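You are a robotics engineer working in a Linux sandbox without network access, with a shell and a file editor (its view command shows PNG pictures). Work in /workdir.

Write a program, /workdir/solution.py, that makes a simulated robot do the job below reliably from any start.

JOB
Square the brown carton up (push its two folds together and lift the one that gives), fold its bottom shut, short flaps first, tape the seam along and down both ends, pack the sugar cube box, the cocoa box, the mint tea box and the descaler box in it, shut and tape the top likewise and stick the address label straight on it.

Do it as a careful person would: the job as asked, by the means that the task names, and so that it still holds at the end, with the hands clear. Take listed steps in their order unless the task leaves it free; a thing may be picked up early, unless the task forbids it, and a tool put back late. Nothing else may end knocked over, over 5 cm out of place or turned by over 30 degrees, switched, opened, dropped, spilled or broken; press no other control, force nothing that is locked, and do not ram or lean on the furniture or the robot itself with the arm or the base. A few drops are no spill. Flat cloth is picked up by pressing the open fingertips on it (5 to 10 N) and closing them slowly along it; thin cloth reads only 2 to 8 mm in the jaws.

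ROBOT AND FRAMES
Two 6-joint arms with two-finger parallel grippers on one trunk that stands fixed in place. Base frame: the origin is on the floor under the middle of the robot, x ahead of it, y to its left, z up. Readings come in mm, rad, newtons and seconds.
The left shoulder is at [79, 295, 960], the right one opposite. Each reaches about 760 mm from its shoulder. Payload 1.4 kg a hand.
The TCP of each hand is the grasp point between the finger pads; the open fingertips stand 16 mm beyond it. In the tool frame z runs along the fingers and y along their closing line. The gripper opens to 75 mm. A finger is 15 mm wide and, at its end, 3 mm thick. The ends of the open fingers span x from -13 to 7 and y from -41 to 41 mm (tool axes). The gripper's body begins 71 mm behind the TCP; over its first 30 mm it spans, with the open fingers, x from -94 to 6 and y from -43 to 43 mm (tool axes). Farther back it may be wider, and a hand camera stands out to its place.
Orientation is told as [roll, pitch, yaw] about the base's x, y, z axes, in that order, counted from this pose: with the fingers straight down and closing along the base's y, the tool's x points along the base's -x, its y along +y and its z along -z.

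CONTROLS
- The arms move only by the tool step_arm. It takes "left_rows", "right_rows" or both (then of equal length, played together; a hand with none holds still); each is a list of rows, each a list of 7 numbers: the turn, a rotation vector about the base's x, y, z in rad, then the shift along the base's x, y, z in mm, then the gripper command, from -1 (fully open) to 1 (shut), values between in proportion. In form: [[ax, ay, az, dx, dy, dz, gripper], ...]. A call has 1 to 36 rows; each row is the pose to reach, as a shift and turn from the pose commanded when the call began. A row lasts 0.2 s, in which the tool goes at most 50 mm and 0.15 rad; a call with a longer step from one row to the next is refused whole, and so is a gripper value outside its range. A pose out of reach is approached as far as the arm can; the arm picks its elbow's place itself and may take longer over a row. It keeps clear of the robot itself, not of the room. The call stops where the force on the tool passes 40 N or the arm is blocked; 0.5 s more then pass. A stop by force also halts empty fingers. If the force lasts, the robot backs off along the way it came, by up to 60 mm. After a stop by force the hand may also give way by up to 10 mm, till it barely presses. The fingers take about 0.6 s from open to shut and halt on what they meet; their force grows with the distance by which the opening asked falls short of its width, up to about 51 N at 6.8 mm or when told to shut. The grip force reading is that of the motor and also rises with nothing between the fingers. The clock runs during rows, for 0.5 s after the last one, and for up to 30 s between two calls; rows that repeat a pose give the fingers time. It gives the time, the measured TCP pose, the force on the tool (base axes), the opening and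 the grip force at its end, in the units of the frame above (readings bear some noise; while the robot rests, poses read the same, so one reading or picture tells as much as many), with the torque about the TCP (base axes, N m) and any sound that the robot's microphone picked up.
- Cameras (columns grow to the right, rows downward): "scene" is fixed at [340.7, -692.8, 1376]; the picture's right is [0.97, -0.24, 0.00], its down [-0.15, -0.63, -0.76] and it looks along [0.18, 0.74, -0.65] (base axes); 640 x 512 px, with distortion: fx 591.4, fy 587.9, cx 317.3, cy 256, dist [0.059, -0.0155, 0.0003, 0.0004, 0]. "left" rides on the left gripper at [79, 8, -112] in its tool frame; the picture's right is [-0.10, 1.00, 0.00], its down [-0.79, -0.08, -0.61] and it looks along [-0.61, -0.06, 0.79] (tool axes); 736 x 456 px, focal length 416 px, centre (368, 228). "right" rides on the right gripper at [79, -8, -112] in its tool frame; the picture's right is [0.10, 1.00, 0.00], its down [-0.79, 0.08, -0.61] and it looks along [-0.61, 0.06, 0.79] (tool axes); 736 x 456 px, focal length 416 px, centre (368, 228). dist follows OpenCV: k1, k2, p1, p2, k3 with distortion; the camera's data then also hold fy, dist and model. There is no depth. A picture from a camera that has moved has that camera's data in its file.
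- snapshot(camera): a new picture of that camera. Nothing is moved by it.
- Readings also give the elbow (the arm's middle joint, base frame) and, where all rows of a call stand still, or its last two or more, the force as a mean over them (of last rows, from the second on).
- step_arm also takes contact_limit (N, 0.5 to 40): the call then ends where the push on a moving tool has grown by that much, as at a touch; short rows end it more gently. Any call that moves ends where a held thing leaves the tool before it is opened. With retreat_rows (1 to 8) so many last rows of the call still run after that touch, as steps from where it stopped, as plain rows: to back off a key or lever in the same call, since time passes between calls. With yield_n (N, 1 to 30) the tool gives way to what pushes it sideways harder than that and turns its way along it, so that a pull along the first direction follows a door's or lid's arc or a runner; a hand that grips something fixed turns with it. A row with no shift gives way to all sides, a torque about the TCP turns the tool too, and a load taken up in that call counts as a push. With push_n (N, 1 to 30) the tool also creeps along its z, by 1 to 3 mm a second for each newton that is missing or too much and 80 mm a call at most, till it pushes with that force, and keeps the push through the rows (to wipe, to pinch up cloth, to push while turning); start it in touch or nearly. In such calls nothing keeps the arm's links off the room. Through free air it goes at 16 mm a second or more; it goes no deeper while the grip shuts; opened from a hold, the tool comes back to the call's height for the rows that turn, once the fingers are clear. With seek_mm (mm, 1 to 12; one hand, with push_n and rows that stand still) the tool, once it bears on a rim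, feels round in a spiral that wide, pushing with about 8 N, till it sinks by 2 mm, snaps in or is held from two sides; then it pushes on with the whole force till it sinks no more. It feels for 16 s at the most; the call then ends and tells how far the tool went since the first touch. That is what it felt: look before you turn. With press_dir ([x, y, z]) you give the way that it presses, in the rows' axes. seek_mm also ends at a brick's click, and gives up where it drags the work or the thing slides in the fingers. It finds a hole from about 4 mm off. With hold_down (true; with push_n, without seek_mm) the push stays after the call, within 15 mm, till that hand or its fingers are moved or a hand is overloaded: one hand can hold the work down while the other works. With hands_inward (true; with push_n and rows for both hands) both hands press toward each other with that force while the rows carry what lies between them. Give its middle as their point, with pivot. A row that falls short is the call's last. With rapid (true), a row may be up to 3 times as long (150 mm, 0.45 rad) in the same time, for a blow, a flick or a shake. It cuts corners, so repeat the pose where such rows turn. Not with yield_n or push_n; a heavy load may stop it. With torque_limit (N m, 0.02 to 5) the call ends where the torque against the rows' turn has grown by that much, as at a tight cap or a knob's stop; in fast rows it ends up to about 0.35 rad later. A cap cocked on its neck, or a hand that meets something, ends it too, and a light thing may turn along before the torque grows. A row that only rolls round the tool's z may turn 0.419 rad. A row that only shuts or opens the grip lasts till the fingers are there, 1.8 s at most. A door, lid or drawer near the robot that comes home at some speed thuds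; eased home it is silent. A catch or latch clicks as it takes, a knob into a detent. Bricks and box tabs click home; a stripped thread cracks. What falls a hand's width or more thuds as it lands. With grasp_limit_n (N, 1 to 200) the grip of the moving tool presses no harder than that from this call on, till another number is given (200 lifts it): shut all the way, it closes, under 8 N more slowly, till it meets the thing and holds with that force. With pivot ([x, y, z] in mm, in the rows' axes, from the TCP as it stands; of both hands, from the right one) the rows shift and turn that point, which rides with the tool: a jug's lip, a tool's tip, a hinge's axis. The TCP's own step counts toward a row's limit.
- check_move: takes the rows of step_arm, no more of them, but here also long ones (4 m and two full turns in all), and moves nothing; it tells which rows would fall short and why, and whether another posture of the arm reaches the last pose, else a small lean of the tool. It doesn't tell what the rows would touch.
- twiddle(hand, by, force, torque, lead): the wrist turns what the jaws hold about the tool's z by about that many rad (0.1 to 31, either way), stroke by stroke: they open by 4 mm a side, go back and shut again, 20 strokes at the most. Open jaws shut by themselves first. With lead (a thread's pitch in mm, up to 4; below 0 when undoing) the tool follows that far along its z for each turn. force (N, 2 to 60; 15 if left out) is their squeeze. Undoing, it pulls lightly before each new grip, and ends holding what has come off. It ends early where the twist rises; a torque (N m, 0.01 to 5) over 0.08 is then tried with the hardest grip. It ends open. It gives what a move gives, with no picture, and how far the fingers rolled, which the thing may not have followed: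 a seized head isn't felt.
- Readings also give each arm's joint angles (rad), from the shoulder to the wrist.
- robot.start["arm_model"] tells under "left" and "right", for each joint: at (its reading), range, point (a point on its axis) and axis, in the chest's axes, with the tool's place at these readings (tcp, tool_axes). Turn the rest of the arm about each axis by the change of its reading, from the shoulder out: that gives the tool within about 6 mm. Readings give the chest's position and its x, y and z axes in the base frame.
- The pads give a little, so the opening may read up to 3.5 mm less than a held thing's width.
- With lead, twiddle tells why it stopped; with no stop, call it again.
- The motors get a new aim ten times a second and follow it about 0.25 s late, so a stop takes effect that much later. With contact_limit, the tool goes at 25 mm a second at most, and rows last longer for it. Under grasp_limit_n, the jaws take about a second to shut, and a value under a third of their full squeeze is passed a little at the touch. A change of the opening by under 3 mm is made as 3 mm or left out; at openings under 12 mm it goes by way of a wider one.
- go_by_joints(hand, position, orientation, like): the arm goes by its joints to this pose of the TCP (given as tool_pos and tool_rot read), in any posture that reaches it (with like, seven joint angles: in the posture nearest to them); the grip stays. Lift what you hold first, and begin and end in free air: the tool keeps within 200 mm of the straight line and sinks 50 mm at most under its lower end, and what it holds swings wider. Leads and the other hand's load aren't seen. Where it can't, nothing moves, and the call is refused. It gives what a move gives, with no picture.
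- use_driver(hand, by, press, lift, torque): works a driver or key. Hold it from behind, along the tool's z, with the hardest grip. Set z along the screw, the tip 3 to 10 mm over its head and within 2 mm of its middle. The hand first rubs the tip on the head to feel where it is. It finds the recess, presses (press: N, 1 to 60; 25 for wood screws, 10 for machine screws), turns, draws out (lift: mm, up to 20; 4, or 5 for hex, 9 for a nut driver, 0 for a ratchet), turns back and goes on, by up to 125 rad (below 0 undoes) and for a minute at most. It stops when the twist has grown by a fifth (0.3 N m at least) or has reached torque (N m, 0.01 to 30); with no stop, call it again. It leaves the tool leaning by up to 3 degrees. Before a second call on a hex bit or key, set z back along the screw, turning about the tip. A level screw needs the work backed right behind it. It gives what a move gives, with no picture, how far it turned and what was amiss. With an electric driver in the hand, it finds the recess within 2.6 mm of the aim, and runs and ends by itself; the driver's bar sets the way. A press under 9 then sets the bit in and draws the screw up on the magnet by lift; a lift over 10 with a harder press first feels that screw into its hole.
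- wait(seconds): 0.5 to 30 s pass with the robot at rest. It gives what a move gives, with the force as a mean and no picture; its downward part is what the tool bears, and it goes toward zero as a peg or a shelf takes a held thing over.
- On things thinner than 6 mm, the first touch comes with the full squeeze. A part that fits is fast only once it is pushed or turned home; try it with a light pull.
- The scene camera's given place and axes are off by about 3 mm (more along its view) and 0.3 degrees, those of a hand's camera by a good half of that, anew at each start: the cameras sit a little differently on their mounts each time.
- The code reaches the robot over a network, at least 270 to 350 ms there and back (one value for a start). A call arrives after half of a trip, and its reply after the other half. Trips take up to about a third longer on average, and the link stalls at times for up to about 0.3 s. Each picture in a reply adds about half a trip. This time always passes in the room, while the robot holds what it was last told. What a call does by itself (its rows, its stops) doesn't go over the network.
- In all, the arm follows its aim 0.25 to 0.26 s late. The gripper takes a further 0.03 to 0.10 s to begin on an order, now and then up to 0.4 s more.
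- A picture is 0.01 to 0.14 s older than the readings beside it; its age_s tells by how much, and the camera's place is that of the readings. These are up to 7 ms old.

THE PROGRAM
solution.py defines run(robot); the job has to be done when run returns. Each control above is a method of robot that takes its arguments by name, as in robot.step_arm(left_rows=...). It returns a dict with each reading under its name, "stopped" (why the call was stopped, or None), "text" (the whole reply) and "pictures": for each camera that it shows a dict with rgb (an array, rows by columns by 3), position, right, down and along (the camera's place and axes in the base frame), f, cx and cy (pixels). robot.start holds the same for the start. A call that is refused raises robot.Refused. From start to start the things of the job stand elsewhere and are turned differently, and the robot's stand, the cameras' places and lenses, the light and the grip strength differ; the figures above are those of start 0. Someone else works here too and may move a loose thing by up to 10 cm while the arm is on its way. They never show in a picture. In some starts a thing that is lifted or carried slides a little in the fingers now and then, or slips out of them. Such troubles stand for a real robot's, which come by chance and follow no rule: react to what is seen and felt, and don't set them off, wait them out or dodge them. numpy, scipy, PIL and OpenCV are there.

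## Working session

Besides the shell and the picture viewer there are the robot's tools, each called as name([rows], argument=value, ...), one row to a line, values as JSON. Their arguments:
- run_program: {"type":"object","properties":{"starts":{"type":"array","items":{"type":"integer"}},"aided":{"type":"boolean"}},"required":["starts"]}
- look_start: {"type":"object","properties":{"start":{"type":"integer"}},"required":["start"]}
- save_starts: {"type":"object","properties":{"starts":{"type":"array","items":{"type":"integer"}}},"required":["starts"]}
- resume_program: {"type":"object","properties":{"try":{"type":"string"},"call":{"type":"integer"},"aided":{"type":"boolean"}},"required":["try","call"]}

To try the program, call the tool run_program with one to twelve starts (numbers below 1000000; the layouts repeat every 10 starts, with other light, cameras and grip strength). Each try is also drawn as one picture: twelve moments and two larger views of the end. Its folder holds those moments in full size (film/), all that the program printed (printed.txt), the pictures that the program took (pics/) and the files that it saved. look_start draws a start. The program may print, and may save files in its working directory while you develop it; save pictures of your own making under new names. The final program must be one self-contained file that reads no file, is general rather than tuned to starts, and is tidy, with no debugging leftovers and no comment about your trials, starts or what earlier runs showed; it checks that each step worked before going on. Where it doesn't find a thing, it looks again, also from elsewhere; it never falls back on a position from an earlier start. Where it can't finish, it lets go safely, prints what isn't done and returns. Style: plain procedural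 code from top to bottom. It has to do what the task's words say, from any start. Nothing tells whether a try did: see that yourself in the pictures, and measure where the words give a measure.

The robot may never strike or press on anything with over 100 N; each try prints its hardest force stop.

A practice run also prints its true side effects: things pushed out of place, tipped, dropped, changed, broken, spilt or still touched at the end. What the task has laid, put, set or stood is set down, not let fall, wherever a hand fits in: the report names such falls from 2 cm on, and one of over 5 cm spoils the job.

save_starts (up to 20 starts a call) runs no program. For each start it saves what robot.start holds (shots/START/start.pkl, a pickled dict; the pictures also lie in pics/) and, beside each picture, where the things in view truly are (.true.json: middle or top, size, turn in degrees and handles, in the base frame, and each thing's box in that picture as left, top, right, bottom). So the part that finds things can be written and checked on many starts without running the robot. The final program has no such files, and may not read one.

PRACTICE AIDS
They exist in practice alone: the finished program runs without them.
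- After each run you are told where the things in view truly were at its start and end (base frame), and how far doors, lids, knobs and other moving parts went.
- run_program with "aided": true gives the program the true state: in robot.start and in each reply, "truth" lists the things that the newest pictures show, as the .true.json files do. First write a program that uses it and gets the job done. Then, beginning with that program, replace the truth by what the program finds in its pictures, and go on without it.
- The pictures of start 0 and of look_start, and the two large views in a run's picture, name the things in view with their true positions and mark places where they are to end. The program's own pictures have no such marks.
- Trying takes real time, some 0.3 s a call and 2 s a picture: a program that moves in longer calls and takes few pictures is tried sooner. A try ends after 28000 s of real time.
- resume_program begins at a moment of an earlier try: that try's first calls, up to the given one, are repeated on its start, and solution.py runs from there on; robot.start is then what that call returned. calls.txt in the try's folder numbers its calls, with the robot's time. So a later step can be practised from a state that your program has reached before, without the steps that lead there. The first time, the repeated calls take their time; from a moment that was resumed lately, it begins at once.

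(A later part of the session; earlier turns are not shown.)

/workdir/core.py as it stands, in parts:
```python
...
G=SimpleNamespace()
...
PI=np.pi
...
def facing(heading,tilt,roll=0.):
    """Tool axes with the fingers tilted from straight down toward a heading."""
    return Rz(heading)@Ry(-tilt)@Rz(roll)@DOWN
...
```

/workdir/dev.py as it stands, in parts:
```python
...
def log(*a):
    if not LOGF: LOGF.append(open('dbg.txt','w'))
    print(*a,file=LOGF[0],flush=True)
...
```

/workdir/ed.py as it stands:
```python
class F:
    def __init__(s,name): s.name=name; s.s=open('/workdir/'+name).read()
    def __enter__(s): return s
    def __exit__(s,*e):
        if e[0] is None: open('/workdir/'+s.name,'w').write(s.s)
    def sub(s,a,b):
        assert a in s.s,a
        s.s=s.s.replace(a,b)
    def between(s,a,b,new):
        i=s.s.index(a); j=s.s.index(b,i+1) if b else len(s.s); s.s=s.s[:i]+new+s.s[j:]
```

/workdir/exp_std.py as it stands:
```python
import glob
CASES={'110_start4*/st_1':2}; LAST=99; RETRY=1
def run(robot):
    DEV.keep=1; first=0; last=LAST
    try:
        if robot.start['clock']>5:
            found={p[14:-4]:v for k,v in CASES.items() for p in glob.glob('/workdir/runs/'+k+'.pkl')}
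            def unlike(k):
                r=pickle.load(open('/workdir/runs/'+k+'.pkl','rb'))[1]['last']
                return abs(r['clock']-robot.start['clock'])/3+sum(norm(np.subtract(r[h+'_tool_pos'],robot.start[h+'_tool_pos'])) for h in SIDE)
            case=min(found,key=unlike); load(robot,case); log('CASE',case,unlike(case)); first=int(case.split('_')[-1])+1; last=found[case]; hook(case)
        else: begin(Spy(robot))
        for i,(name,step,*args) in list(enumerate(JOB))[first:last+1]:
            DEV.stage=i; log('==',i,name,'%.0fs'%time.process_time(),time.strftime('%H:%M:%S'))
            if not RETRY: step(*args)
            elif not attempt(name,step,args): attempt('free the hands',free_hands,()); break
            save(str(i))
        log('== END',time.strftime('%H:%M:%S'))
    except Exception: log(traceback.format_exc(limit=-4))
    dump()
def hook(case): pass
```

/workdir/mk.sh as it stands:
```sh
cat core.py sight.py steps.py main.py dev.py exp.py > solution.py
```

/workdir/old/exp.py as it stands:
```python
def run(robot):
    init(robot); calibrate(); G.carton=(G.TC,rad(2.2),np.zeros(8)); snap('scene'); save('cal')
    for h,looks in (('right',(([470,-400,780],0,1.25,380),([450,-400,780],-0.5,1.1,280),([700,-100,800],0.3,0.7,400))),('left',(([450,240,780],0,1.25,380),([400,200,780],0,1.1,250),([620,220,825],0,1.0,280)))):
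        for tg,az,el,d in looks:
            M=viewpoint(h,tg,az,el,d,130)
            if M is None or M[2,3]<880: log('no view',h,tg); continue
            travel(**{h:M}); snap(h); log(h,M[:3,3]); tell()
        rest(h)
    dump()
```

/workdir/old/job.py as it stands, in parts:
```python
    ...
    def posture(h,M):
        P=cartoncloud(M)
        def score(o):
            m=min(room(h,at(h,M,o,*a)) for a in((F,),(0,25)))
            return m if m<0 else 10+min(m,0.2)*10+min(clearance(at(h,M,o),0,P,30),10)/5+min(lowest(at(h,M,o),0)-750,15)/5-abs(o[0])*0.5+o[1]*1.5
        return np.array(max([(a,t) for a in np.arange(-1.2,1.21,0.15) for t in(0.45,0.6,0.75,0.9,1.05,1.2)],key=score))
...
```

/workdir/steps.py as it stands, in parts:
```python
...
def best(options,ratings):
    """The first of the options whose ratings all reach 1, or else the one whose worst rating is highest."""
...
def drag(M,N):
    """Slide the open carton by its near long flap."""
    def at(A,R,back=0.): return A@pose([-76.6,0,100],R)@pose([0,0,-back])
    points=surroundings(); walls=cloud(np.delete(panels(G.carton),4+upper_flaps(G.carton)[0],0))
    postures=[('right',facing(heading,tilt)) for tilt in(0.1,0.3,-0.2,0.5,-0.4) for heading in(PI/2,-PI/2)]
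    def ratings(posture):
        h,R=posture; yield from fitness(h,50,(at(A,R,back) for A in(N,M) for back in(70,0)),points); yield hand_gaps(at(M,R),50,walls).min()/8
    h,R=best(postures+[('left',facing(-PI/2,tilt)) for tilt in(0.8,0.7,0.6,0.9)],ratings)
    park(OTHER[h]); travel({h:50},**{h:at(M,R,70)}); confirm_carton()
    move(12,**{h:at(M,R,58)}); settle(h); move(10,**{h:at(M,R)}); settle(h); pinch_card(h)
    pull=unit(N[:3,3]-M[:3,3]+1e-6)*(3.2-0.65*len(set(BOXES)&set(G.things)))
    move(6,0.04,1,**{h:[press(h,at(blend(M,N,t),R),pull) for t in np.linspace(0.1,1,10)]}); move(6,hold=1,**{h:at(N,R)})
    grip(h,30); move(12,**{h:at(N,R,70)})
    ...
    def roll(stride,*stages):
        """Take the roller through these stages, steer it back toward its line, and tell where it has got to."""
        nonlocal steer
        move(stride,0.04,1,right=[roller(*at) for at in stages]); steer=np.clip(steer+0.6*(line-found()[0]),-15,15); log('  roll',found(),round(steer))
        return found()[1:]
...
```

```bash
cd /workdir && cat > tmp/e5.py <<'EOF'
from ed import F
with F('steps.py') as f:
    f.sub("""    postures=[('right',facing(heading,tilt)) for tilt in(0.1,0.3,-0.2,0.5,-0.4) for heading in(PI/2,-PI/2)]
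""","""    postures=[('left',facing(-PI/2,tilt)) for tilt in(0.8,0.7,0.6,0.9)]+[('right',facing(s*PI/2,tilt)) for tilt in(0.1,0.3,-0.2,0.5,-0.4) for s in(1,-1)]
""")
    f.sub("best(postures+[('left',facing(-PI/2,tilt)) for tilt in(0.8,0.7,0.6,0.9)],ratings)","best(np.roll(np.array(postures,object),-4*(G.tries%2),0),ratings)")
    f.sub("    h,R=best(np.roll(np.array(postures,object),-4*(G.tries%2),0),ratings)","    h,R=best(sorted(postures,key=lambda posture: posture[0],reverse=bool(G.tries%2)),ratings); log('  drag',h)")
EOF
python3 tmp/e5.py; cp exp_std.py exp.py; sh mk.sh; cat dryall.sh; time sh dryall.sh 2>&1 | cut -c1-250 | grep -v "short bottom flaps.*arms -[0-9]\." | tail -70
```

```text
(python3 dry.py 0 1 2 3 4 -a > tmp/d1.txt 2>&1 &  python3 dry.py 5 6 7 8 9 -a > tmp/d2.txt 2>&1; wait); cat tmp/d1.txt tmp/d2.txt | tr -s ' ' | sed 's/\. /,/g' | sed "s/\['arms -6.82 L\[-2,75,14.\] R\[ -2,-75,14.\]'\]//" | grep -v -e "-> \[[^]]*\] [0-9]* [0-9]*s *$" -e "${1:-nothing}" | cut -c1-190
== layout 0 front 311.0
 tape the seam: -> [ 475,-100.] 140 9s ['arms -13.15 L[ 58,-15,60.] R[ 13,118,198.]'] 
 tape the seam: -> [520,-85.] 140 5s ['arms -14.91 L[ 58,-15,60.] R[ 12,112,201.]'] 
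== layout 1 front 318.0
 tape the seam: -> [ 475,-100.] 140 9s ['arms -13.15 L[ 58,-15,60.] R[ 13,118,198.]'] 
 tape the seam: -> [520,-85.] 140 5s ['arms -14.91 L[ 58,-15,60.] R[ 12,112,201.]'] 
== layout 2 front 315.0
 tape the seam: -> [ 475,-100.] 140 9s ['arms -13.15 L[ 58,-15,60.] R[ 13,118,198.]'] 
 tape the seam: -> [520,-85.] 140 5s ['arms -14.91 L[ 58,-15,60.] R[ 12,112,201.]'] 
== layout 3 front 307.0
 open the carton: -> [ 480,-159.] 90 5s ['thing -1.15 left mint tea box tcp[490,82,767.] at[475,116,790.] tool[ 5,16,-40.]'] ['0.22 @4 take_folds'] 
 tape the seam: -> [ 475,-100.] 140 7s ['arms -13.15 L[ 58,-15,60.] R[ 13,118,198.]'] 
 fold the short top flaps: -> [425,-40.] 156 5s ['room 0.01 right pressed line 318 #3'] 
 tape the seam: -> [520,-85.] 140 5s ['arms -14.91 L[ 58,-15,60.] R[ 12,112,201.]'] 
== layout 4 front 265.0
 open the carton: -> [ 504,-174.] 98 6s ['thing -2.18 left label tcp[453,21,766.] at[529,108,825.] tool[-84,41,-90.]'] ['0.32 @48 square_place'] 
 tape the seam: -> [ 475,-100.] 140 6s ['arms -13.15 L[ 58,-15,60.] R[ 13,118,198.]'] 
 lay the carton down: -> [450,-20.] 90 7s ['thing 3.34 left beyond the boxes tcp[464,112,885.] at[499,364,845.] tool[ -87,-41,-239.]'] ['0.34 @14 tumble'] 
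 fold the short top flaps: -> [410,-70.] 156 5s ['arms 5.99 L[-3,62,50.] R[ -4,-60,51.]'] 
 tape the seam: -> [ 490,-115.] 135 8s ['arms -19.29 L[ 57,-14,60.] R[ 14,115,197.]'] 
== layout 5 front 358.0
 open the carton: -> [ 495,-144.] 90 4s ['room 0.04 left pressed line 113 #1', 'thing -9.40 right tape gun tcp[ 559,-378,769.] at[ 531,-405,808.] tool[ -7,-11,-53.]'] ['-0.25 @2 take_folds']
 tape the seam: -> [ 475,-100.] 140 6s ['arms -13.15 L[ 58,-15,60.] R[ 13,118,198.]'] 
 fold the short top flaps: -> [425,-40.] 156 5s ['room 0.01 right pressed line 318 #3'] 
 tape the seam: -> [520,-85.] 140 5s ['arms -14.91 L[ 58,-15,60.] R[ 12,112,201.]'] 
== layout 6 front 250.0
 tape the seam: -> [ 475,-100.] 140 5s ['arms -13.15 L[ 58,-15,60.] R[ 13,118,198.]'] 
 tape the seam: -> [520,-85.] 140 5s ['arms -14.91 L[ 58,-15,60.] R[ 12,112,201.]'] 
== layout 7 front 350.0
 open the carton: -> [ 486,-174.] 82 4s ['thing -4.08 left mint tea box tcp[569,84,767.] at[554,114,790.] tool[ 3,13,-38.]'] ['0.01 @3 take_folds'] 
 tape the seam: -> [ 475,-100.] 140 6s ['arms -13.15 L[ 58,-15,60.] R[ 13,118,198.]'] 
 lay the carton down: -> [510,-35.] 90 5s ['room -0.01 right pressed line 244 #1'] ['0.34 @15 tumble'] 
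 fold the short top flaps: -> [425,-55.] 156 5s ['room 0.03 right pressed line 318 #3'] 
 tape the seam: -> [520,-85.] 140 5s ['arms -14.91 L[ 58,-15,60.] R[ 12,112,201.]'] 
== layout 8 front 239.0
 open the carton: -> [504,-99.] 98 6s ['thing -9.47 right tape gun tcp[ 455,-265,766.] at[ 446,-291,808.] tool[-13,-9,-47.]'] ['0.40 @47 square_place', '0.38 @2 take_folds'] 
 tape the seam: -> [ 475,-100.] 140 7s ['arms -13.15 L[ 58,-15,60.] R[ 13,118,198.]'] 
 tape the seam: -> [520,-85.] 140 6s ['arms -14.91 L[ 58,-15,60.] R[ 12,112,201.]'] 
== layout 9 front 298.0
 tape the seam: -> [ 475,-100.] 140 7s ['arms -13.15 L[ 58,-15,60.] R[ 13,118,198.]'] 
 tape the seam: -> [520,-85.] 140 5s ['arms -14.91 L[ 58,-15,60.] R[ 12,112,201.]'] 
real	6m56.535s
user	13m12.208s
sys	0m0.533s
```

run_program(starts=[50,51,52,53,54,55,56,57,58,59], aided=true)

```text
start 50: the program ran to its end; ended at 1631 s after 635 calls; force stops 0; side effects: none; picture: runs/126_start50/film.png
truly, at the start (base frame, mm): brown carton middle [504.0, -58.0, 752.0], turned -106.0 degrees; sugar cube box middle [401.0, 209.0, 768.0], turned -18.0 degrees; brown carton inside top [461.0, -46.0, 828.0], turned -106.0 degrees; cocoa box middle [410.0, 299.0, 770.0], turned -9.0 degrees; mint tea box middle [548.0, 166.0, 770.0], turned -7.0 degrees; descaler box middle [545.0, 283.0, 765.0], turned -19.0 degrees; address label middle [659.0, 215.0, 825.0], turned -108.0 degrees; brown carton front bottom flap middle [418.0, -33.0, 752.0], turned to 0.0 degrees (shut 90.0, open 0.0); brown carton back bottom flap middle [376.0, -177.0, 761.0], turned to 0.0 degrees (shut 90.0, open 0.0); brown carton left bottom flap middle [431.0, -6.0, 758.0], turned to 0.0 degrees (shut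 90.0, open 0.0); teal t-shirt middle [488.0, 542.0, 799.0], its own corners (two of the hem, then the upper outer ends) [[495.0, 450.0, 758.0], [470.0, 553.0, 757.0], [612.0, 462.0, 767.0], [428.0, 475.0, 756.0]], the middle of its top edge [519.0, 651.0, 759.0], 12% lying open; brown carton left wall middle [512.0, -29.0, 758.0], turned to 2.0 degrees (shut 90.0, open 0.0); brown carton back wall middle [462.0, -202.0, 761.0], turned to 178.0 degrees (shut 90.0, open 0.0); kit crate middle [510.0, 551.0, 792.0], turned 0.0 degrees; brown carton left top flap middle [594.0, -53.0, 758.0], turned to 0.0 degrees (shut 90.0, open 0.0); brown carton front top flap middle [589.0, -83.0, 752.0], turned to 0.0 degrees (shut 90.0, open 0.0)
truly, at the end (base frame, mm): brown carton middle [543.0, -56.0, 802.0], turned -44.0 degrees; address label middle [464.0, -135.0, 856.0], turned -135.0 degrees; teal t-shirt middle [488.0, 542.0, 799.0], its own corners (two of the hem, then the upper outer ends) [[495.0, 450.0, 758.0], [470.0, 553.0, 757.0], [612.0, 462.0, 767.0], [428.0, 475.0, 756.0]], the middle of its top edge [519.0, 651.0, 759.0], 12% lying open; red tape gun middle [505.0, -399.0, 779.0], turned -6.0 degrees; kit crate middle [510.0, 551.0, 792.0], turned 0.0 degrees
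truly, parts that move: brown carton front bottom flap turns from 90 (shut) to 0 (open) degrees: 0 at the start, -0.1 to 90.6 on the way, 90 at the end; brown carton back bottom flap turns from 90 (shut) to 0 (open) degrees: 0 at the start, 0 to 90.6 on the way, 90 at the end; brown carton left bottom flap turns from 90 (shut) to 0 (open) degrees: 0 at the start, 0 to 164.2 on the way, 89.7 at the end; brown carton left wall turns from 90 (shut) to 0 (open) degrees: 2 at the start, 2 to 135 on the way, 89.1 at the end; brown carton back wall turns from 90 (shut) to 0 (open) degrees: 178 at the start, 45 to 178 on the way, 90.9 at the end; brown carton left top flap turns from 90 (shut) to 0 (open) degrees: 0 at the start, -114.2 to 132.1 on the way, 89.8 at the end; brown carton front top flap turns from 90 (shut) to 0 (open) degrees: 0 at the start, -0.3 to 90.3 on the way, 90.2 at the end; brown carton back top flap turns from 90 (shut) to 0 (open) degrees: 0 at the start, 0 to 90.3 on the way, 90 at the end
Could not fold the short top flaps: a move was cut short (out of reach).

start 51: the program ran to its end; ended at 874 s after 333 calls; force stops 0; side effects: parcel gun on the floor; picture: runs/126_start51/film.png
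truly, at the start (base frame, mm): sugar cube box middle [404.0, 217.0, 768.0], turned -25.0 degrees; brown carton inside top [485.0, 19.0, 828.0], turned -111.0 degrees; cocoa box middle [395.0, 318.0, 770.0], turned 11.0 degrees; mint tea box middle [541.0, 225.0, 770.0], turned 28.0 degrees; descaler box middle [549.0, 333.0, 765.0], turned -4.0 degrees; address label middle [646.0, 282.0, 825.0], turned -89.0 degrees; brown carton back bottom flap middle [390.0, -106.0, 761.0], turned to 0.0 degrees (shut 90.0, open 0.0); brown carton right bottom flap middle [383.0, -135.0, 754.0], turned to -0.0 degrees (shut 90.0, open 0.0); brown carton front bottom flap middle [443.0, 34.0, 752.0], turned to 0.0 degrees (shut 90.0, open 0.0); brown carton left bottom flap middle [458.0, 61.0, 758.0], turned to 0.0 degrees (shut 90.0, open 0.0); brown carton back wall middle [473.0, -137.0, 761.0], turned to 178.0 degrees (shut 90.0, open 0.0); brown carton right wall middle [463.0, -166.0, 754.0], turned to 2.0 degrees (shut 90.0, open 0.0); brown carton left wall middle [537.0, 31.0, 758.0], turned to 2.0 degrees (shut 90.0, open 0.0); brown carton back top flap middle [556.0, -169.0, 761.0], turned to 0.0 degrees (shut 90.0, open 0.0); brown carton right top flap middle [542.0, -196.0, 754.0], turned to -0.0 degrees (shut 90.0, open 0.0); brown carton front top flap middle [610.0, -29.0, 752.0], turned to 0.0 degrees (shut 90.0, open 0.0)
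truly, at the end (base frame, mm): brown carton middle [441.0, -144.0, 876.0], turned -40.0 degrees; sugar cube box middle [404.0, 217.0, 768.0], turned -25.0 degrees; brown carton inside top [490.0, -85.0, 921.0], turned -40.0 degrees; cocoa box middle [395.0, 318.0, 770.0], turned 11.0 degrees; mint tea box middle [541.0, 225.0, 770.0], turned 28.0 degrees; descaler box middle [549.0, 333.0, 765.0], turned -4.0 degrees; address label middle [646.0, 282.0, 825.0], turned -89.0 degrees; teal t-shirt middle [488.0, 592.0, 799.0], its own corners (two of the hem, then the upper outer ends) [[495.0, 500.0, 758.0], [470.0, 603.0, 757.0], [612.0, 512.0, 767.0], [428.0, 525.0, 756.0]], the middle of its top edge [519.0, 701.0, 759.0], 12% lying open; kit crate middle [510.0, 601.0, 792.0], turned 0.0 degrees
truly, parts that move: brown carton back bottom flap turns from 90 (shut) to 0 (open) degrees: 0 at the start, 0 to 90.5 on the way, 90.5 at the end; brown carton right bottom flap turns from 90 (shut) to 0 (open) degrees: -0 at the start, -0 to 162.4 on the way, 98.7 at the end; brown carton front bottom flap turns from 90 (shut) to 0 (open) degrees: 0 at the start, -0.5 to 90.5 on the way, 90.4 at the end; brown carton left bottom flap turns from 90 (shut) to 0 (open) degrees: 0 at the start, 0 to 161.5 on the way, 98.2 at the end; brown carton back wall turns from 90 (shut) to 0 (open) degrees: 178 at the start, 45 to 178 on the way, 92.6 at the end; brown carton right wall turns from 90 (shut) to 0 (open) degrees: 2 at the start, 2 to 135 on the way, 87.4 at the end; brown carton left wall turns from 90 (shut) to 0 (open) degrees: 2 at the start, 2 to 135 on the way, 87.4 at the end; brown carton back top flap turns from 90 (shut) to 0 (open) degrees: 0 at the start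, 0 to 0.9 on the way, 0.9 at the end
Could not tape the seam: the tape did not run off in one piece.
Could not tape the seam: a move was cut short (stopped in row 6 (right hand): the held thing left the tool; the commanded pose is now the measured one).
Could not tape the seam: the tape gun is not to be seen.
Could not tape the seam: the tape gun is not to be seen.

start 52: the program ran to its end; ended at 1699 s after 628 calls; force stops 0; side effects: none; picture: runs/126_start52/film.png
truly, at the start (base frame, mm): brown carton middle [455.0, 44.0, 752.0], turned -90.0 degrees; sugar cube box middle [360.0, 244.0, 768.0], turned 0.0 degrees; brown carton inside top [410.0, 44.0, 828.0], turned -90.0 degrees; cocoa box middle [360.0, 344.0, 770.0], turned 0.0 degrees; mint tea box middle [485.0, 244.0, 770.0], turned 0.0 degrees; descaler box middle [485.0, 344.0, 765.0], turned 0.0 degrees; address label middle [614.0, 269.0, 825.0], turned -90.0 degrees; brown carton front bottom flap middle [366.0, 44.0, 752.0], turned to 0.0 degrees (shut 90.0, open 0.0); brown carton left bottom flap middle [370.0, 74.0, 758.0], turned to 0.0 degrees (shut 90.0, open 0.0); brown carton back bottom flap middle [366.0, -106.0, 761.0], turned to 0.0 degrees (shut 90.0, open 0.0); brown carton right bottom flap middle [370.0, -136.0, 754.0], turned to -0.0 degrees (shut 90.0, open 0.0); brown carton left wall middle [455.0, 74.0, 758.0], turned to 2.0 degrees (shut 90.0, open 0.0); brown carton back wall middle [455.0, -106.0, 761.0], turned to 178.0 degrees (shut 90.0, open 0.0); brown carton right wall middle [455.0, -136.0, 754.0], turned to 2.0 degrees (shut 90.0, open 0.0); teal t-shirt middle [438.0, 592.0, 799.0], its own corners (two of the hem, then the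 upper outer ends) [[445.0, 500.0, 758.0], [420.0, 603.0, 757.0], [562.0, 512.0, 767.0], [378.0, 525.0, 756.0]], the middle of its top edge [469.0, 701.0, 759.0], 12% lying open; brown carton left top flap middle [540.0, 74.0, 758.0], turned to 0.0 degrees (shut 90.0, open 0.0)
truly, at the end (base frame, mm): address label middle [480.0, -150.0, 855.0], turned -133.0 degrees; teal t-shirt middle [438.0, 592.0, 799.0], its own corners (two of the hem, then the upper outer ends) [[445.0, 500.0, 758.0], [420.0, 603.0, 757.0], [562.0, 512.0, 767.0], [378.0, 525.0, 756.0]], the middle of its top edge [469.0, 701.0, 759.0], 12% lying open; kit crate middle [460.0, 601.0, 792.0], turned 0.0 degrees
truly, parts that move: brown carton front bottom flap turns from 90 (shut) to 0 (open) degrees: 0 at the start, -2 to 90.6 on the way, 90 at the end; brown carton left bottom flap turns from 90 (shut) to 0 (open) degrees: 0 at the start, 0 to 165.1 on the way, 89.7 at the end; brown carton back bottom flap turns from 90 (shut) to 0 (open) degrees: 0 at the start, 0 to 90.7 on the way, 90 at the end; brown carton right bottom flap turns from 90 (shut) to 0 (open) degrees: -0 at the start, -0 to 100.5 on the way, 89.7 at the end; brown carton left wall turns from 90 (shut) to 0 (open) degrees: 2 at the start, 2 to 135 on the way, 89.1 at the end; brown carton back wall turns from 90 (shut) to 0 (open) degrees: 178 at the start, 45 to 178 on the way, 90.9 at the end; brown carton right wall turns from 90 (shut) to 0 (open) degrees: 2 at the start, 2 to 135 on the way, 89.1 at the end; brown carton left top flap turns from 90 (shut) to 0 (open) degrees: 0 at the start, -123.6 to 132.1 on the way, 89.7 at the end

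start 53: the program ran to its end; ended at 1274 s after 465 calls; force stops 0; side effects: none; picture: runs/126_start53/film.png
truly, at the start (base frame, mm): brown carton middle [481.0, -40.0, 752.0], turned -99.0 degrees; sugar cube box middle [356.0, 161.0, 768.0], turned -14.0 degrees; brown carton inside top [437.0, -33.0, 828.0], turned -99.0 degrees; cocoa box middle [366.0, 269.0, 770.0], turned -18.0 degrees; mint tea box middle [470.0, 143.0, 770.0], turned -1.0 degrees; descaler box middle [480.0, 221.0, 765.0], turned 7.0 degrees; address label middle [599.0, 174.0, 825.0], turned -95.0 degrees; brown carton back bottom flap middle [370.0, -175.0, 761.0], turned to 0.0 degrees (shut 90.0, open 0.0); brown carton right bottom flap middle [370.0, -205.0, 754.0], turned to -0.0 degrees (shut 90.0, open 0.0); brown carton front bottom flap middle [393.0, -27.0, 752.0], turned to 0.0 degrees (shut 90.0, open 0.0); brown carton left bottom flap middle [401.0, 3.0, 758.0], turned to 0.0 degrees (shut 90.0, open 0.0); brown carton back wall middle [458.0, -188.0, 761.0], turned to 178.0 degrees (shut 90.0, open 0.0); brown carton right wall middle [454.0, -218.0, 754.0], turned to 2.0 degrees (shut 90.0, open 0.0); brown carton left wall middle [485.0, -10.0, 758.0], turned to 2.0 degrees (shut 90.0, open 0.0); brown carton back top flap middle [546.0, -201.0, 761.0], turned to 0.0 degrees (shut 90.0, open 0.0); brown carton right top flap middle [538.0, -231.0, 754.0], turned to -0.0 degrees (shut 90.0, open 0.0)
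truly, at the end (base frame, mm): brown carton middle [430.0, -39.0, 802.0], turned -46.0 degrees; sugar cube box middle [356.0, 161.0, 768.0], turned -14.0 degrees; cocoa box middle [366.0, 269.0, 770.0], turned -18.0 degrees; mint tea box middle [470.0, 144.0, 770.0], turned -1.0 degrees; descaler box middle [480.0, 221.0, 765.0], turned 7.0 degrees; address label middle [599.0, 174.0, 825.0], turned -95.0 degrees; teal t-shirt middle [438.0, 492.0, 799.0], its own corners (two of the hem, then the upper outer ends) [[445.0, 400.0, 758.0], [420.0, 503.0, 757.0], [561.0, 412.0, 767.0], [378.0, 425.0, 756.0]], the middle of its top edge [469.0, 601.0, 759.0], 12% lying open; kit crate middle [460.0, 501.0, 792.0], turned 0.0 degrees
truly, parts that move: brown carton back bottom flap turns from 90 (shut) to 0 (open) degrees: 0 at the start, 0 to 90.6 on the way, 90.2 at the end; brown carton right bottom flap turns from 90 (shut) to 0 (open) degrees: -0 at the start, -0 to 164.2 on the way, 96.9 at the end; brown carton front bottom flap turns from 90 (shut) to 0 (open) degrees: 0 at the start, -1.5 to 90.6 on the way, 90.4 at the end; brown carton left bottom flap turns from 90 (shut) to 0 (open) degrees: 0 at the start, 0 to 164.6 on the way, 97.1 at the end; brown carton back wall turns from 90 (shut) to 0 (open) degrees: 178 at the start, 45 to 178 on the way, 92.1 at the end; brown carton right wall turns from 90 (shut) to 0 (open) degrees: 2 at the start, 2 to 135 on the way, 87.9 at the end; brown carton left wall turns from 90 (shut) to 0 (open) degrees: 2 at the start, 2 to 135 on the way, 87.9 at the end; brown carton back top flap turns from 90 (shut) to 0 (open) degrees: 0 at the start, 0 to 0.7 on the way, 0.7 at the end
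Could not turn the tape gun: a move was cut short (out of reach).
Could not tape the seam: a move was cut short (out of reach).
Could not splay the short top flaps: a move was cut short (out of reach).
Could not splay the short top flaps: a move was cut short (out of reach).
Could not splay the short top flaps: a move was cut short (out of reach).
Could not splay the short top flaps: a move was cut short (out of reach).

start 54: the program ran to its end; ended at 1714 s after 620 calls; force stops 0; side effects: none; picture: runs/126_start54/film.png
truly, at the start (base frame, mm): brown carton middle [405.0, -56.0, 752.0], turned -90.0 degrees; sugar cube box middle [310.0, 144.0, 768.0], turned 0.0 degrees; brown carton inside top [360.0, -56.0, 828.0], turned -90.0 degrees; cocoa box middle [310.0, 244.0, 770.0], turned 0.0 degrees; mint tea box middle [435.0, 144.0, 770.0], turned 0.0 degrees; descaler box middle [435.0, 244.0, 765.0], turned 0.0 degrees; address label middle [564.0, 169.0, 825.0], turned -90.0 degrees; brown carton left bottom flap middle [320.0, -26.0, 758.0], turned to 0.0 degrees (shut 90.0, open 0.0); brown carton front bottom flap middle [316.0, -56.0, 752.0], turned to 0.0 degrees (shut 90.0, open 0.0); teal t-shirt middle [388.0, 492.0, 799.0], its own corners (two of the hem, then the upper outer ends) [[395.0, 400.0, 758.0], [370.0, 503.0, 757.0], [511.0, 412.0, 767.0], [328.0, 425.0, 756.0]], the middle of its top edge [419.0, 601.0, 759.0], 12% lying open; brown carton left wall middle [405.0, -26.0, 758.0], turned to 2.0 degrees (shut 90.0, open 0.0); brown carton back bottom flap middle [316.0, -206.0, 761.0], turned to 0.0 degrees (shut 90.0, open 0.0); kit crate middle [410.0, 501.0, 792.0], turned 0.0 degrees; brown carton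 right bottom flap middle [320.0, -236.0, 754.0], turned to -0.0 degrees (shut 90.0, open 0.0); brown carton back wall middle [405.0, -206.0, 761.0], turned to 178.0 degrees (shut 90.0, open 0.0); brown carton left top flap middle [490.0, -26.0, 758.0], turned to 0.0 degrees (shut 90.0, open 0.0)
truly, at the end (base frame, mm): brown carton middle [559.0, -71.0, 802.0], turned -42.0 degrees; address label middle [485.0, -153.0, 855.0], turned -132.0 degrees; teal t-shirt middle [388.0, 492.0, 799.0], its own corners (two of the hem, then the upper outer ends) [[395.0, 400.0, 758.0], [370.0, 503.0, 757.0], [511.0, 412.0, 767.0], [328.0, 425.0, 756.0]], the middle of its top edge [419.0, 601.0, 759.0], 12% lying open; kit crate middle [410.0, 501.0, 792.0], turned 0.0 degrees; red tape gun middle [432.0, -429.0, 779.0], turned 0.0 degrees; brown carton back wall middle [456.0, -186.0, 802.0], turned to 90.8 degrees (shut 90.0, open 0.0); brown carton back top flap middle [482.0, -158.0, 853.0], turned to 90.1 degrees (shut 90.0, open 0.0)
truly, parts that move: brown carton left bottom flap turns from 90 (shut) to 0 (open) degrees: 0 at the start, 0 to 163.2 on the way, 89.7 at the end; brown carton front bottom flap turns from 90 (shut) to 0 (open) degrees: 0 at the start, -0.5 to 90.5 on the way, 90 at the end; brown carton left wall turns from 90 (shut) to 0 (open) degrees: 2 at the start, 2 to 135 on the way, 89.2 at the end; brown carton back bottom flap turns from 90 (shut) to 0 (open) degrees: 0 at the start, -0.6 to 90.6 on the way, 90 at the end; brown carton right bottom flap turns from 90 (shut) to 0 (open) degrees: -0 at the start, -0 to 165.6 on the way, 89.7 at the end; brown carton back wall turns from 90 (shut) to 0 (open) degrees: 178 at the start, 45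 to 178 on the way, 90.8 at the end; brown carton left top flap turns from 90 (shut) to 0 (open) degrees: 0 at the start, -121.3 to 132.1 on the way, 89.8 at the end; brown carton right wall turns from 90 (shut) to 0 (open) degrees: 2 at the start, 2 to 135 on the way, 89.2 at the end
solution.py:1351: UserWarning: Optimal rotation is not uniquely or poorly defined for the given sets of vectors.
  A=P[idx]; B=np.array([t[keys[i]]['centre'] for i in idx]); R,_=Rotation.align_vectors(B-B.mean(0),A-A.mean(0))

start 55: the program ran to its end; ended at 2038 s after 792 calls; force stops 1, the hardest at 40 N; side effects: none; picture: runs/126_start55/film.png
truly, at the start (base frame, mm): brown carton middle [508.0, -119.0, 752.0], turned -74.0 degrees; sugar cube box middle [424.0, 153.0, 768.0], turned 20.0 degrees; brown carton inside top [465.0, -131.0, 828.0], turned -74.0 degrees; cocoa box middle [412.0, 259.0, 770.0], turned -13.0 degrees; mint tea box middle [537.0, 156.0, 770.0], turned -15.0 degrees; descaler box middle [534.0, 264.0, 765.0], turned -2.0 degrees; address label middle [668.0, 182.0, 825.0], turned -69.0 degrees; brown carton left bottom flap middle [418.0, -113.0, 758.0], turned to 0.0 degrees (shut 90.0, open 0.0); brown carton front bottom flap middle [423.0, -143.0, 752.0], turned to 0.0 degrees (shut 90.0, open 0.0); brown carton left wall middle [500.0, -90.0, 758.0], turned to 2.0 degrees (shut 90.0, open 0.0); brown carton back bottom flap middle [464.0, -287.0, 761.0], turned to 0.0 degrees (shut 90.0, open 0.0); brown carton right bottom flap middle [477.0, -315.0, 754.0], turned to -0.0 degrees (shut 90.0, open 0.0); brown carton back wall middle [550.0, -263.0, 761.0], turned to 178.0 degrees (shut 90.0, open 0.0); brown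 carton left top flap middle [582.0, -66.0, 758.0], turned to 0.0 degrees (shut 90.0, open 0.0); brown carton front top flap middle [594.0, -94.0, 752.0], turned to 0.0 degrees (shut 90.0, open 0.0); brown carton right wall middle [558.0, -292.0, 754.0], turned to 2.0 degrees (shut 90.0, open 0.0)
truly, at the end (base frame, mm): brown carton middle [536.0, -58.0, 802.0], turned -43.0 degrees; address label middle [462.0, -147.0, 856.0], turned -134.0 degrees; teal t-shirt middle [488.0, 492.0, 799.0], its own corners (two of the hem, then the upper outer ends) [[495.0, 400.0, 758.0], [470.0, 503.0, 757.0], [611.0, 412.0, 767.0], [428.0, 425.0, 756.0]], the middle of its top edge [519.0, 601.0, 759.0], 12% lying open; kit crate middle [510.0, 501.0, 792.0], turned 0.0 degrees; red tape gun middle [495.0, -467.0, 779.0], turned 2.0 degrees; brown carton back wall middle [432.0, -170.0, 802.0], turned to 90.7 degrees (shut 90.0, open 0.0); brown carton back top flap middle [458.0, -143.0, 853.0], turned to 89.7 degrees (shut 90.0, open 0.0)
truly, parts that move: brown carton left bottom flap turns from 90 (shut) to 0 (open) degrees: 0 at the start, 0 to 156.5 on the way, 89.7 at the end; brown carton front bottom flap turns from 90 (shut) to 0 (open) degrees: 0 at the start, -1.5 to 90.4 on the way, 90 at the end; brown carton left wall turns from 90 (shut) to 0 (open) degrees: 2 at the start, 2 to 135 on the way, 89.3 at the end; brown carton back bottom flap turns from 90 (shut) to 0 (open) degrees: 0 at the start, -1.5 to 90.5 on the way, 90 at the end; brown carton right bottom flap turns from 90 (shut) to 0 (open) degrees: -0 at the start, -0 to 160 on the way, 89.7 at the end; brown carton back wall turns from 90 (shut) to 0 (open) degrees: 178 at the start, 45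 to 178 on the way, 90.7 at the end; brown carton left top flap turns from 90 (shut) to 0 (open) degrees: 0 at the start, -116.1 to 132.1 on the way, 89.8 at the end; brown carton front top flap turns from 90 (shut) to 0 (open) degrees: 0 at the start, -1.2 to 90.3 on the way, 90.1 at the end
Could not open the carton: a move was cut short (stopped in row 2 (right hand): the force on the tool passed its limit at 40 N (the readings are from after the stop); the commanded pose is now the measured one).
solution.py:1351: UserWarning: Optimal rotation is not uniquely or poorly defined for the given sets of vectors.
  A=P[idx]; B=np.array([t[keys[i]]['centre'] for i in idx]); R,_=Rotation.align_vectors(B-B.mean(0),A-A.mean(0))
Could not tape the seam: the tape did not run off in one piece.

start 56: the program ran to its end; ended at 1768 s after 659 calls; force stops 0; side effects: none; picture: runs/126_start56/film.png
truly, at the start (base frame, mm): brown carton middle [404.0, -16.0, 752.0], turned -71.0 degrees; sugar cube box middle [374.0, 192.0, 768.0], turned -26.0 degrees; brown carton inside top [362.0, -31.0, 828.0], turned -71.0 degrees; cocoa box middle [349.0, 291.0, 770.0], turned 20.0 degrees; mint tea box middle [482.0, 179.0, 770.0], turned -5.0 degrees; descaler box middle [480.0, 288.0, 765.0], turned -7.0 degrees; address label middle [618.0, 214.0, 825.0], turned -84.0 degrees; brown carton left bottom flap middle [314.0, -16.0, 758.0], turned to 0.0 degrees (shut 90.0, open 0.0); brown carton front bottom flap middle [320.0, -46.0, 752.0], turned to 0.0 degrees (shut 90.0, open 0.0); brown carton left wall middle [394.0, 12.0, 758.0], turned to 2.0 degrees (shut 90.0, open 0.0); brown carton back bottom flap middle [370.0, -187.0, 761.0],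 turned to 0.0 degrees (shut 90.0, open 0.0); brown carton right bottom flap middle [384.0, -214.0, 754.0], turned to -0.0 degrees (shut 90.0, open 0.0); brown carton back wall middle [454.0, -157.0, 761.0], turned to 178.0 degrees (shut 90.0, open 0.0); brown carton left top flap middle [474.0, 41.0, 758.0], turned to 0.0 degrees (shut 90.0, open 0.0); brown carton front top flap middle [488.0, 13.0, 752.0], turned to 0.0 degrees (shut 90.0, open 0.0); brown carton right wall middle [464.0, -186.0, 754.0], turned to 2.0 degrees (shut 90.0, open 0.0)
truly, at the end (base frame, mm): brown carton middle [564.0, -38.0, 802.0], turned -38.0 degrees; address label middle [490.0, -126.0, 856.0], turned -128.0 degrees; teal t-shirt middle [438.0, 542.0, 799.0], its own corners (two of the hem, then the upper outer ends) [[445.0, 450.0, 758.0], [420.0, 553.0, 757.0], [562.0, 462.0, 767.0], [378.0, 475.0, 756.0]], the middle of its top edge [469.0, 651.0, 759.0], 12% lying open; kit crate middle [460.0, 551.0, 792.0], turned 0.0 degrees; red tape gun middle [471.0, -394.0, 779.0], turned 0.0 degrees
truly, parts that move: brown carton left bottom flap turns from 90 (shut) to 0 (open) degrees: 0 at the start, 0 to 165.1 on the way, 89.7 at the end; brown carton front bottom flap turns from 90 (shut) to 0 (open) degrees: 0 at the start, -1.1 to 90.7 on the way, 90 at the end; brown carton left wall turns from 90 (shut) to 0 (open) degrees: 2 at the start, 2 to 135 on the way, 89 at the end; brown carton back bottom flap turns from 90 (shut) to 0 (open) degrees: 0 at the start, 0 to 90.7 on the way, 90 at the end; brown carton right bottom flap turns from 90 (shut) to 0 (open) degrees: -0 at the start, -0 to 165.2 on the way, 89.7 at the end; brown carton back wall turns from 90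 (shut) to 0 (open) degrees: 178 at the start, 45 to 178 on the way, 91 at the end; brown carton left top flap turns from 90 (shut) to 0 (open) degrees: 0 at the start, -117.5 to 132.1 on the way, 89.8 at the end; brown carton front top flap turns from 90 (shut) to 0 (open) degrees: 0 at the start, -0.3 to 90.3 on the way, 90.1 at the end
solution.py:1351: UserWarning: Optimal rotation is not uniquely or poorly defined for the given sets of vectors.
  A=P[idx]; B=np.array([t[keys[i]]['centre'] for i in idx]); R,_=Rotation.align_vectors(B-B.mean(0),A-A.mean(0))
Could not pack the sugar cube box: the sugar cube box is not where it was.

start 57: the program ran to its end; ended at 390 s after 171 calls; force stops 1, the hardest at 40 N; side effects: none; picture: runs/126_start57/film.png
truly, at the start (base frame, mm): sugar cube box middle [405.0, 127.0, 768.0], turned 2.0 degrees; brown carton inside top [484.0, -27.0, 828.0], turned -98.0 degrees; cocoa box middle [400.0, 220.0, 770.0], turned -14.0 degrees; mint tea box middle [521.0, 132.0, 770.0], turned -21.0 degrees; descaler box middle [527.0, 240.0, 765.0], turned 16.0 degrees; address label middle [688.0, 152.0, 825.0], turned -100.0 degrees; brown carton back bottom flap middle [419.0, -169.0, 761.0], turned to 0.0 degrees (shut 90.0, open 0.0); brown carton right bottom flap middle [418.0, -199.0, 754.0], turned to -0.0 degrees (shut 90.0, open 0.0); brown carton front bottom flap middle [440.0, -20.0, 752.0], turned to 0.0 degrees (shut 90.0, open 0.0); brown carton left bottom flap middle [448.0, 9.0, 758.0], turned to 0.0 degrees (shut 90.0, open 0.0); brown carton back wall middle [506.0, -181.0, 761.0], turned to 178.0 degrees (shut 90.0, open 0.0); brown carton right wall middle [502.0, -211.0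, 754.0], turned to 2.0 degrees (shut 90.0, open 0.0); brown carton left wall middle [532.0, -3.0, 758.0], turned to 2.0 degrees (shut 90.0, open 0.0); brown carton back top flap middle [594.0, -194.0, 761.0], turned to 0.0 degrees (shut 90.0, open 0.0); teal t-shirt middle [488.0, 492.0, 799.0], its own corners (two of the hem, then the upper outer ends) [[495.0, 400.0, 758.0], [470.0, 503.0, 757.0], [611.0, 412.0, 767.0], [428.0, 425.0, 756.0]], the middle of its top edge [519.0, 601.0, 759.0], 12% lying open; brown carton right top flap middle [586.0, -223.0, 754.0], turned to -0.0 degrees (shut 90.0, open 0.0)
truly, at the end (base frame, mm): brown carton middle [517.0, -23.0, 752.0], turned -96.0 degrees; sugar cube box middle [392.0, 145.0, 768.0], turned 9.0 degrees; brown carton inside top [473.0, -18.0, 828.0], turned -96.0 degrees; cocoa box middle [400.0, 220.0, 770.0], turned -14.0 degrees; mint tea box middle [533.0, 176.0, 777.0], turned -18.0 degrees; descaler box middle [527.0, 240.0, 765.0], turned 16.0 degrees; address label middle [688.0, 152.0, 825.0], turned -100.0 degrees; teal t-shirt middle [488.0, 492.0, 799.0], its own corners (two of the hem, then the upper outer ends) [[495.0, 400.0, 758.0], [470.0, 503.0, 757.0], [611.0, 412.0, 767.0], [428.0, 425.0, 756.0]], the middle of its top edge [519.0, 601.0, 759.0], 12% lying open; kit crate middle [510.0, 501.0, 792.0], turned 0.0 degrees
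truly, parts that move: brown carton back bottom flap turns from 90 (shut) to 0 (open) degrees: 0 at the start, 0 to 0 on the way, 0 at the end; brown carton right bottom flap turns from 90 (shut) to 0 (open) degrees: -0 at the start, -0.1 to -0 on the way, -0.1 at the end; brown carton front bottom flap turns from 90 (shut) to 0 (open) degrees: 0 at the start, 0 to 0 on the way, 0 at the end; brown carton left bottom flap turns from 90 (shut) to 0 (open) degrees: 0 at the start, 0 to 0.4 on the way, 0.4 at the end; brown carton back wall turns from 90 (shut) to 0 (open) degrees: 178 at the start, 151.8 to 178 on the way, 176.6 at the end; brown carton right wall turns from 90 (shut) to 0 (open) degrees: 2 at the start, 2 to 28.2 on the way, 3.4 at the end; brown carton left wall turns from 90 (shut) to 0 (open) degrees: 2 at the start, 2 to 28.2 on the way, 3.4 at the end; brown carton back top flap turns from 90 (shut) to 0 (open) degrees: 0 at the start, 0 to 0 on the way, 0 at the end
Could not open the carton: the fingers missed the folds.
Could not open the carton: the fingers missed the folds.
Could not open the carton: the carton stayed flat.
Could not open the carton: a move was cut short (stopped in row 3 (left hand): the force on the tool passed its limit at 40 N (the readings are from after the stop); the commanded pose is now the measured one).

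start 58: the program ran to its end; ended at 1728 s after 662 calls; force stops 0; side effects: none; picture: runs/126_start58/film.png
truly, at the start (base frame, mm): brown carton middle [417.0, -5.0, 752.0], turned -76.0 degrees; sugar cube box middle [326.0, 263.0, 768.0], turned -11.0 degrees; brown carton inside top [374.0, -16.0, 828.0], turned -76.0 degrees; cocoa box middle [288.0, 351.0, 770.0], turned 13.0 degrees; mint tea box middle [460.0, 238.0, 770.0], turned 13.0 degrees; descaler box middle [415.0, 369.0, 765.0], turned -14.0 degrees; address label middle [554.0, 250.0, 825.0], turned -87.0 degrees; brown carton left bottom flap middle [327.0, 3.0, 758.0], turned to 0.0 degrees (shut 90.0, open 0.0); brown carton front bottom flap middle [331.0, -27.0, 752.0], turned to 0.0 degrees (shut 90.0, open 0.0); brown carton left wall middle [410.0, 24.0, 758.0], turned to 2.0 degrees (shut 90.0, open 0.0); brown carton back bottom flap middle [368.0, -172.0, 761.0], turned to 0.0 degrees (shut 90.0, open 0.0); brown carton left top flap middle [492.0, 45.0, 758.0], turned to 0.0 degrees (shut 90.0, open 0.0); brown carton right bottom flap middle [379.0, -200.0, 754.0], turned to -0.0 degrees (shut 90.0, open 0.0); brown carton back wall middle [454.0, -150.0, 761.0], turned to 178.0 degrees (shut 90.0, open 0.0); brown carton front top flap middle [503.0, 17.0, 752.0], turned to 0.0 degrees (shut 90.0, open 0.0); label feeder middle [580.0, 251.0, 787.0], turned -87.0 degrees
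truly, at the end (base frame, mm): brown carton middle [547.0, -39.0, 802.0], turned -39.0 degrees; address label middle [476.0, -127.0, 855.0], turned -128.0 degrees; teal t-shirt middle [388.0, 592.0, 799.0], its own corners (two of the hem, then the upper outer ends) [[395.0, 500.0, 758.0], [370.0, 603.0, 757.0], [512.0, 512.0, 767.0], [328.0, 525.0, 756.0]], the middle of its top edge [419.0, 701.0, 759.0], 12% lying open; kit crate middle [410.0, 601.0, 792.0], turned 0.0 degrees; red tape gun middle [433.0, -352.0, 779.0], turned -1.0 degrees
truly, parts that move: brown carton left bottom flap turns from 90 (shut) to 0 (open) degrees: 0 at the start, 0 to 164.5 on the way, 89.7 at the end; brown carton front bottom flap turns from 90 (shut) to 0 (open) degrees: 0 at the start, -0.7 to 90.6 on the way, 90 at the end; brown carton left wall turns from 90 (shut) to 0 (open) degrees: 2 at the start, 2 to 135 on the way, 89.1 at the end; brown carton back bottom flap turns from 90 (shut) to 0 (open) degrees: 0 at the start, 0 to 90.6 on the way, 90 at the end; brown carton left top flap turns from 90 (shut) to 0 (open) degrees: 0 at the start, -124.6 to 132.1 on the way, 89.8 at the end; brown carton right bottom flap turns from 90 (shut) to 0 (open) degrees: -0 at the start, -0 to 164.2 on the way, 89.7 at the end; brown carton back wall turns from 90 (shut) to 0 (open) degrees: 178 at the start, 45 to 178 on the way, 90.9 at the end; brown carton front top flap turns from 90 (shut) to 0 (open) degrees: 0 at the start, -0.2 to 90.3 on the way, 90.1 at the end
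solution.py:1351: UserWarning: Optimal rotation is not uniquely or poorly defined for the given sets of vectors.
  A=P[idx]; B=np.array([t[keys[i]]['centre'] for i in idx]); R,_=Rotation.align_vectors(B-B.mean(0),A-A.mean(0))

start 59: the program ran to its end; ended at 1731 s after 652 calls; force stops 0; side effects: none; picture: runs/126_start59/film.png
truly, at the start (base frame, mm): brown carton middle [457.0, -44.0, 752.0], turned -97.0 degrees; sugar cube box middle [348.0, 178.0, 768.0], turned -21.0 degrees; brown carton inside top [412.0, -38.0, 828.0], turned -97.0 degrees; cocoa box middle [351.0, 278.0, 770.0], turned 5.0 degrees; mint tea box middle [507.0, 197.0, 770.0], turned -14.0 degrees; descaler box middle [509.0, 302.0, 765.0], turned 36.0 degrees; address label middle [631.0, 236.0, 825.0], turned -85.0 degrees; brown carton front bottom flap middle [368.0, -32.0, 752.0], turned to 0.0 degrees (shut 90.0, open 0.0); brown carton left bottom flap middle [376.0, -3.0, 758.0], turned to 0.0 degrees (shut 90.0, open 0.0); brown carton back bottom flap middle [349.0, -181.0, 761.0], turned to 0.0 degrees (shut 90.0, open 0.0); brown carton right bottom flap middle [349.0, -211.0, 754.0], turned to -0.0 degrees (shut 90.0, open 0.0); brown carton left wall middle [460.0, -14.0, 758.0], turned to 2.0 degrees (shut 90.0, open 0.0); brown carton back wall middle [437.0, -192.0, 761.0], turned to 178.0 degrees (shut 90.0, open 0.0); brown carton right wall middle [433.0, -223.0, 754.0], turned to 2.0 degrees (shut 90.0, open 0.0); brown carton left top flap middle [545.0, -25.0, 758.0], turned to 0.0 degrees (shut 90.0, open 0.0); brown carton front top flap middle [545.0, -55.0, 752.0], turned to 0.0 degrees (shut 90.0, open 0.0)
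truly, at the end (base frame, mm): brown carton middle [547.0, -42.0, 802.0], turned -39.0 degrees; address label middle [477.0, -130.0, 856.0], turned -129.0 degrees; teal t-shirt middle [438.0, 542.0, 799.0], its own corners (two of the hem, then the upper outer ends) [[445.0, 450.0, 758.0], [420.0, 553.0, 757.0], [562.0, 462.0, 767.0], [378.0, 475.0, 756.0]], the middle of its top edge [469.0, 651.0, 759.0], 12% lying open; kit crate middle [460.0, 551.0, 792.0], turned 0.0 degrees; red tape gun middle [447.0, -398.0, 779.0], turned -3.0 degrees
truly, parts that move: brown carton front bottom flap turns from 90 (shut) to 0 (open) degrees: 0 at the start, -0.4 to 90.5 on the way, 90 at the end; brown carton left bottom flap turns from 90 (shut) to 0 (open) degrees: 0 at the start, 0 to 160.2 on the way, 89.7 at the end; brown carton back bottom flap turns from 90 (shut) to 0 (open) degrees: 0 at the start, 0 to 90.6 on the way, 90 at the end; brown carton right bottom flap turns from 90 (shut) to 0 (open) degrees: -0 at the start, -0 to 164.6 on the way, 89.7 at the end; brown carton left wall turns from 90 (shut) to 0 (open) degrees: 2 at the start, 2 to 135 on the way, 89.3 at the end; brown carton back wall turns from 90 (shut) to 0 (open) degrees: 178 at the start, 45 to 178 on the way, 90.7 at the end; brown carton right wall turns from 90 (shut) to 0 (open) degrees: 2 at the start, 2 to 135 on the way, 89.3 at the end; brown carton left top flap turns from 90 (shut) to 0 (open) degrees: 0 at the start, -117.3 to 132.1 on the way, 89.8 at the end
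Could not open the carton: the fingers missed the folds.
Could not open the carton: the fingers missed the folds.
```

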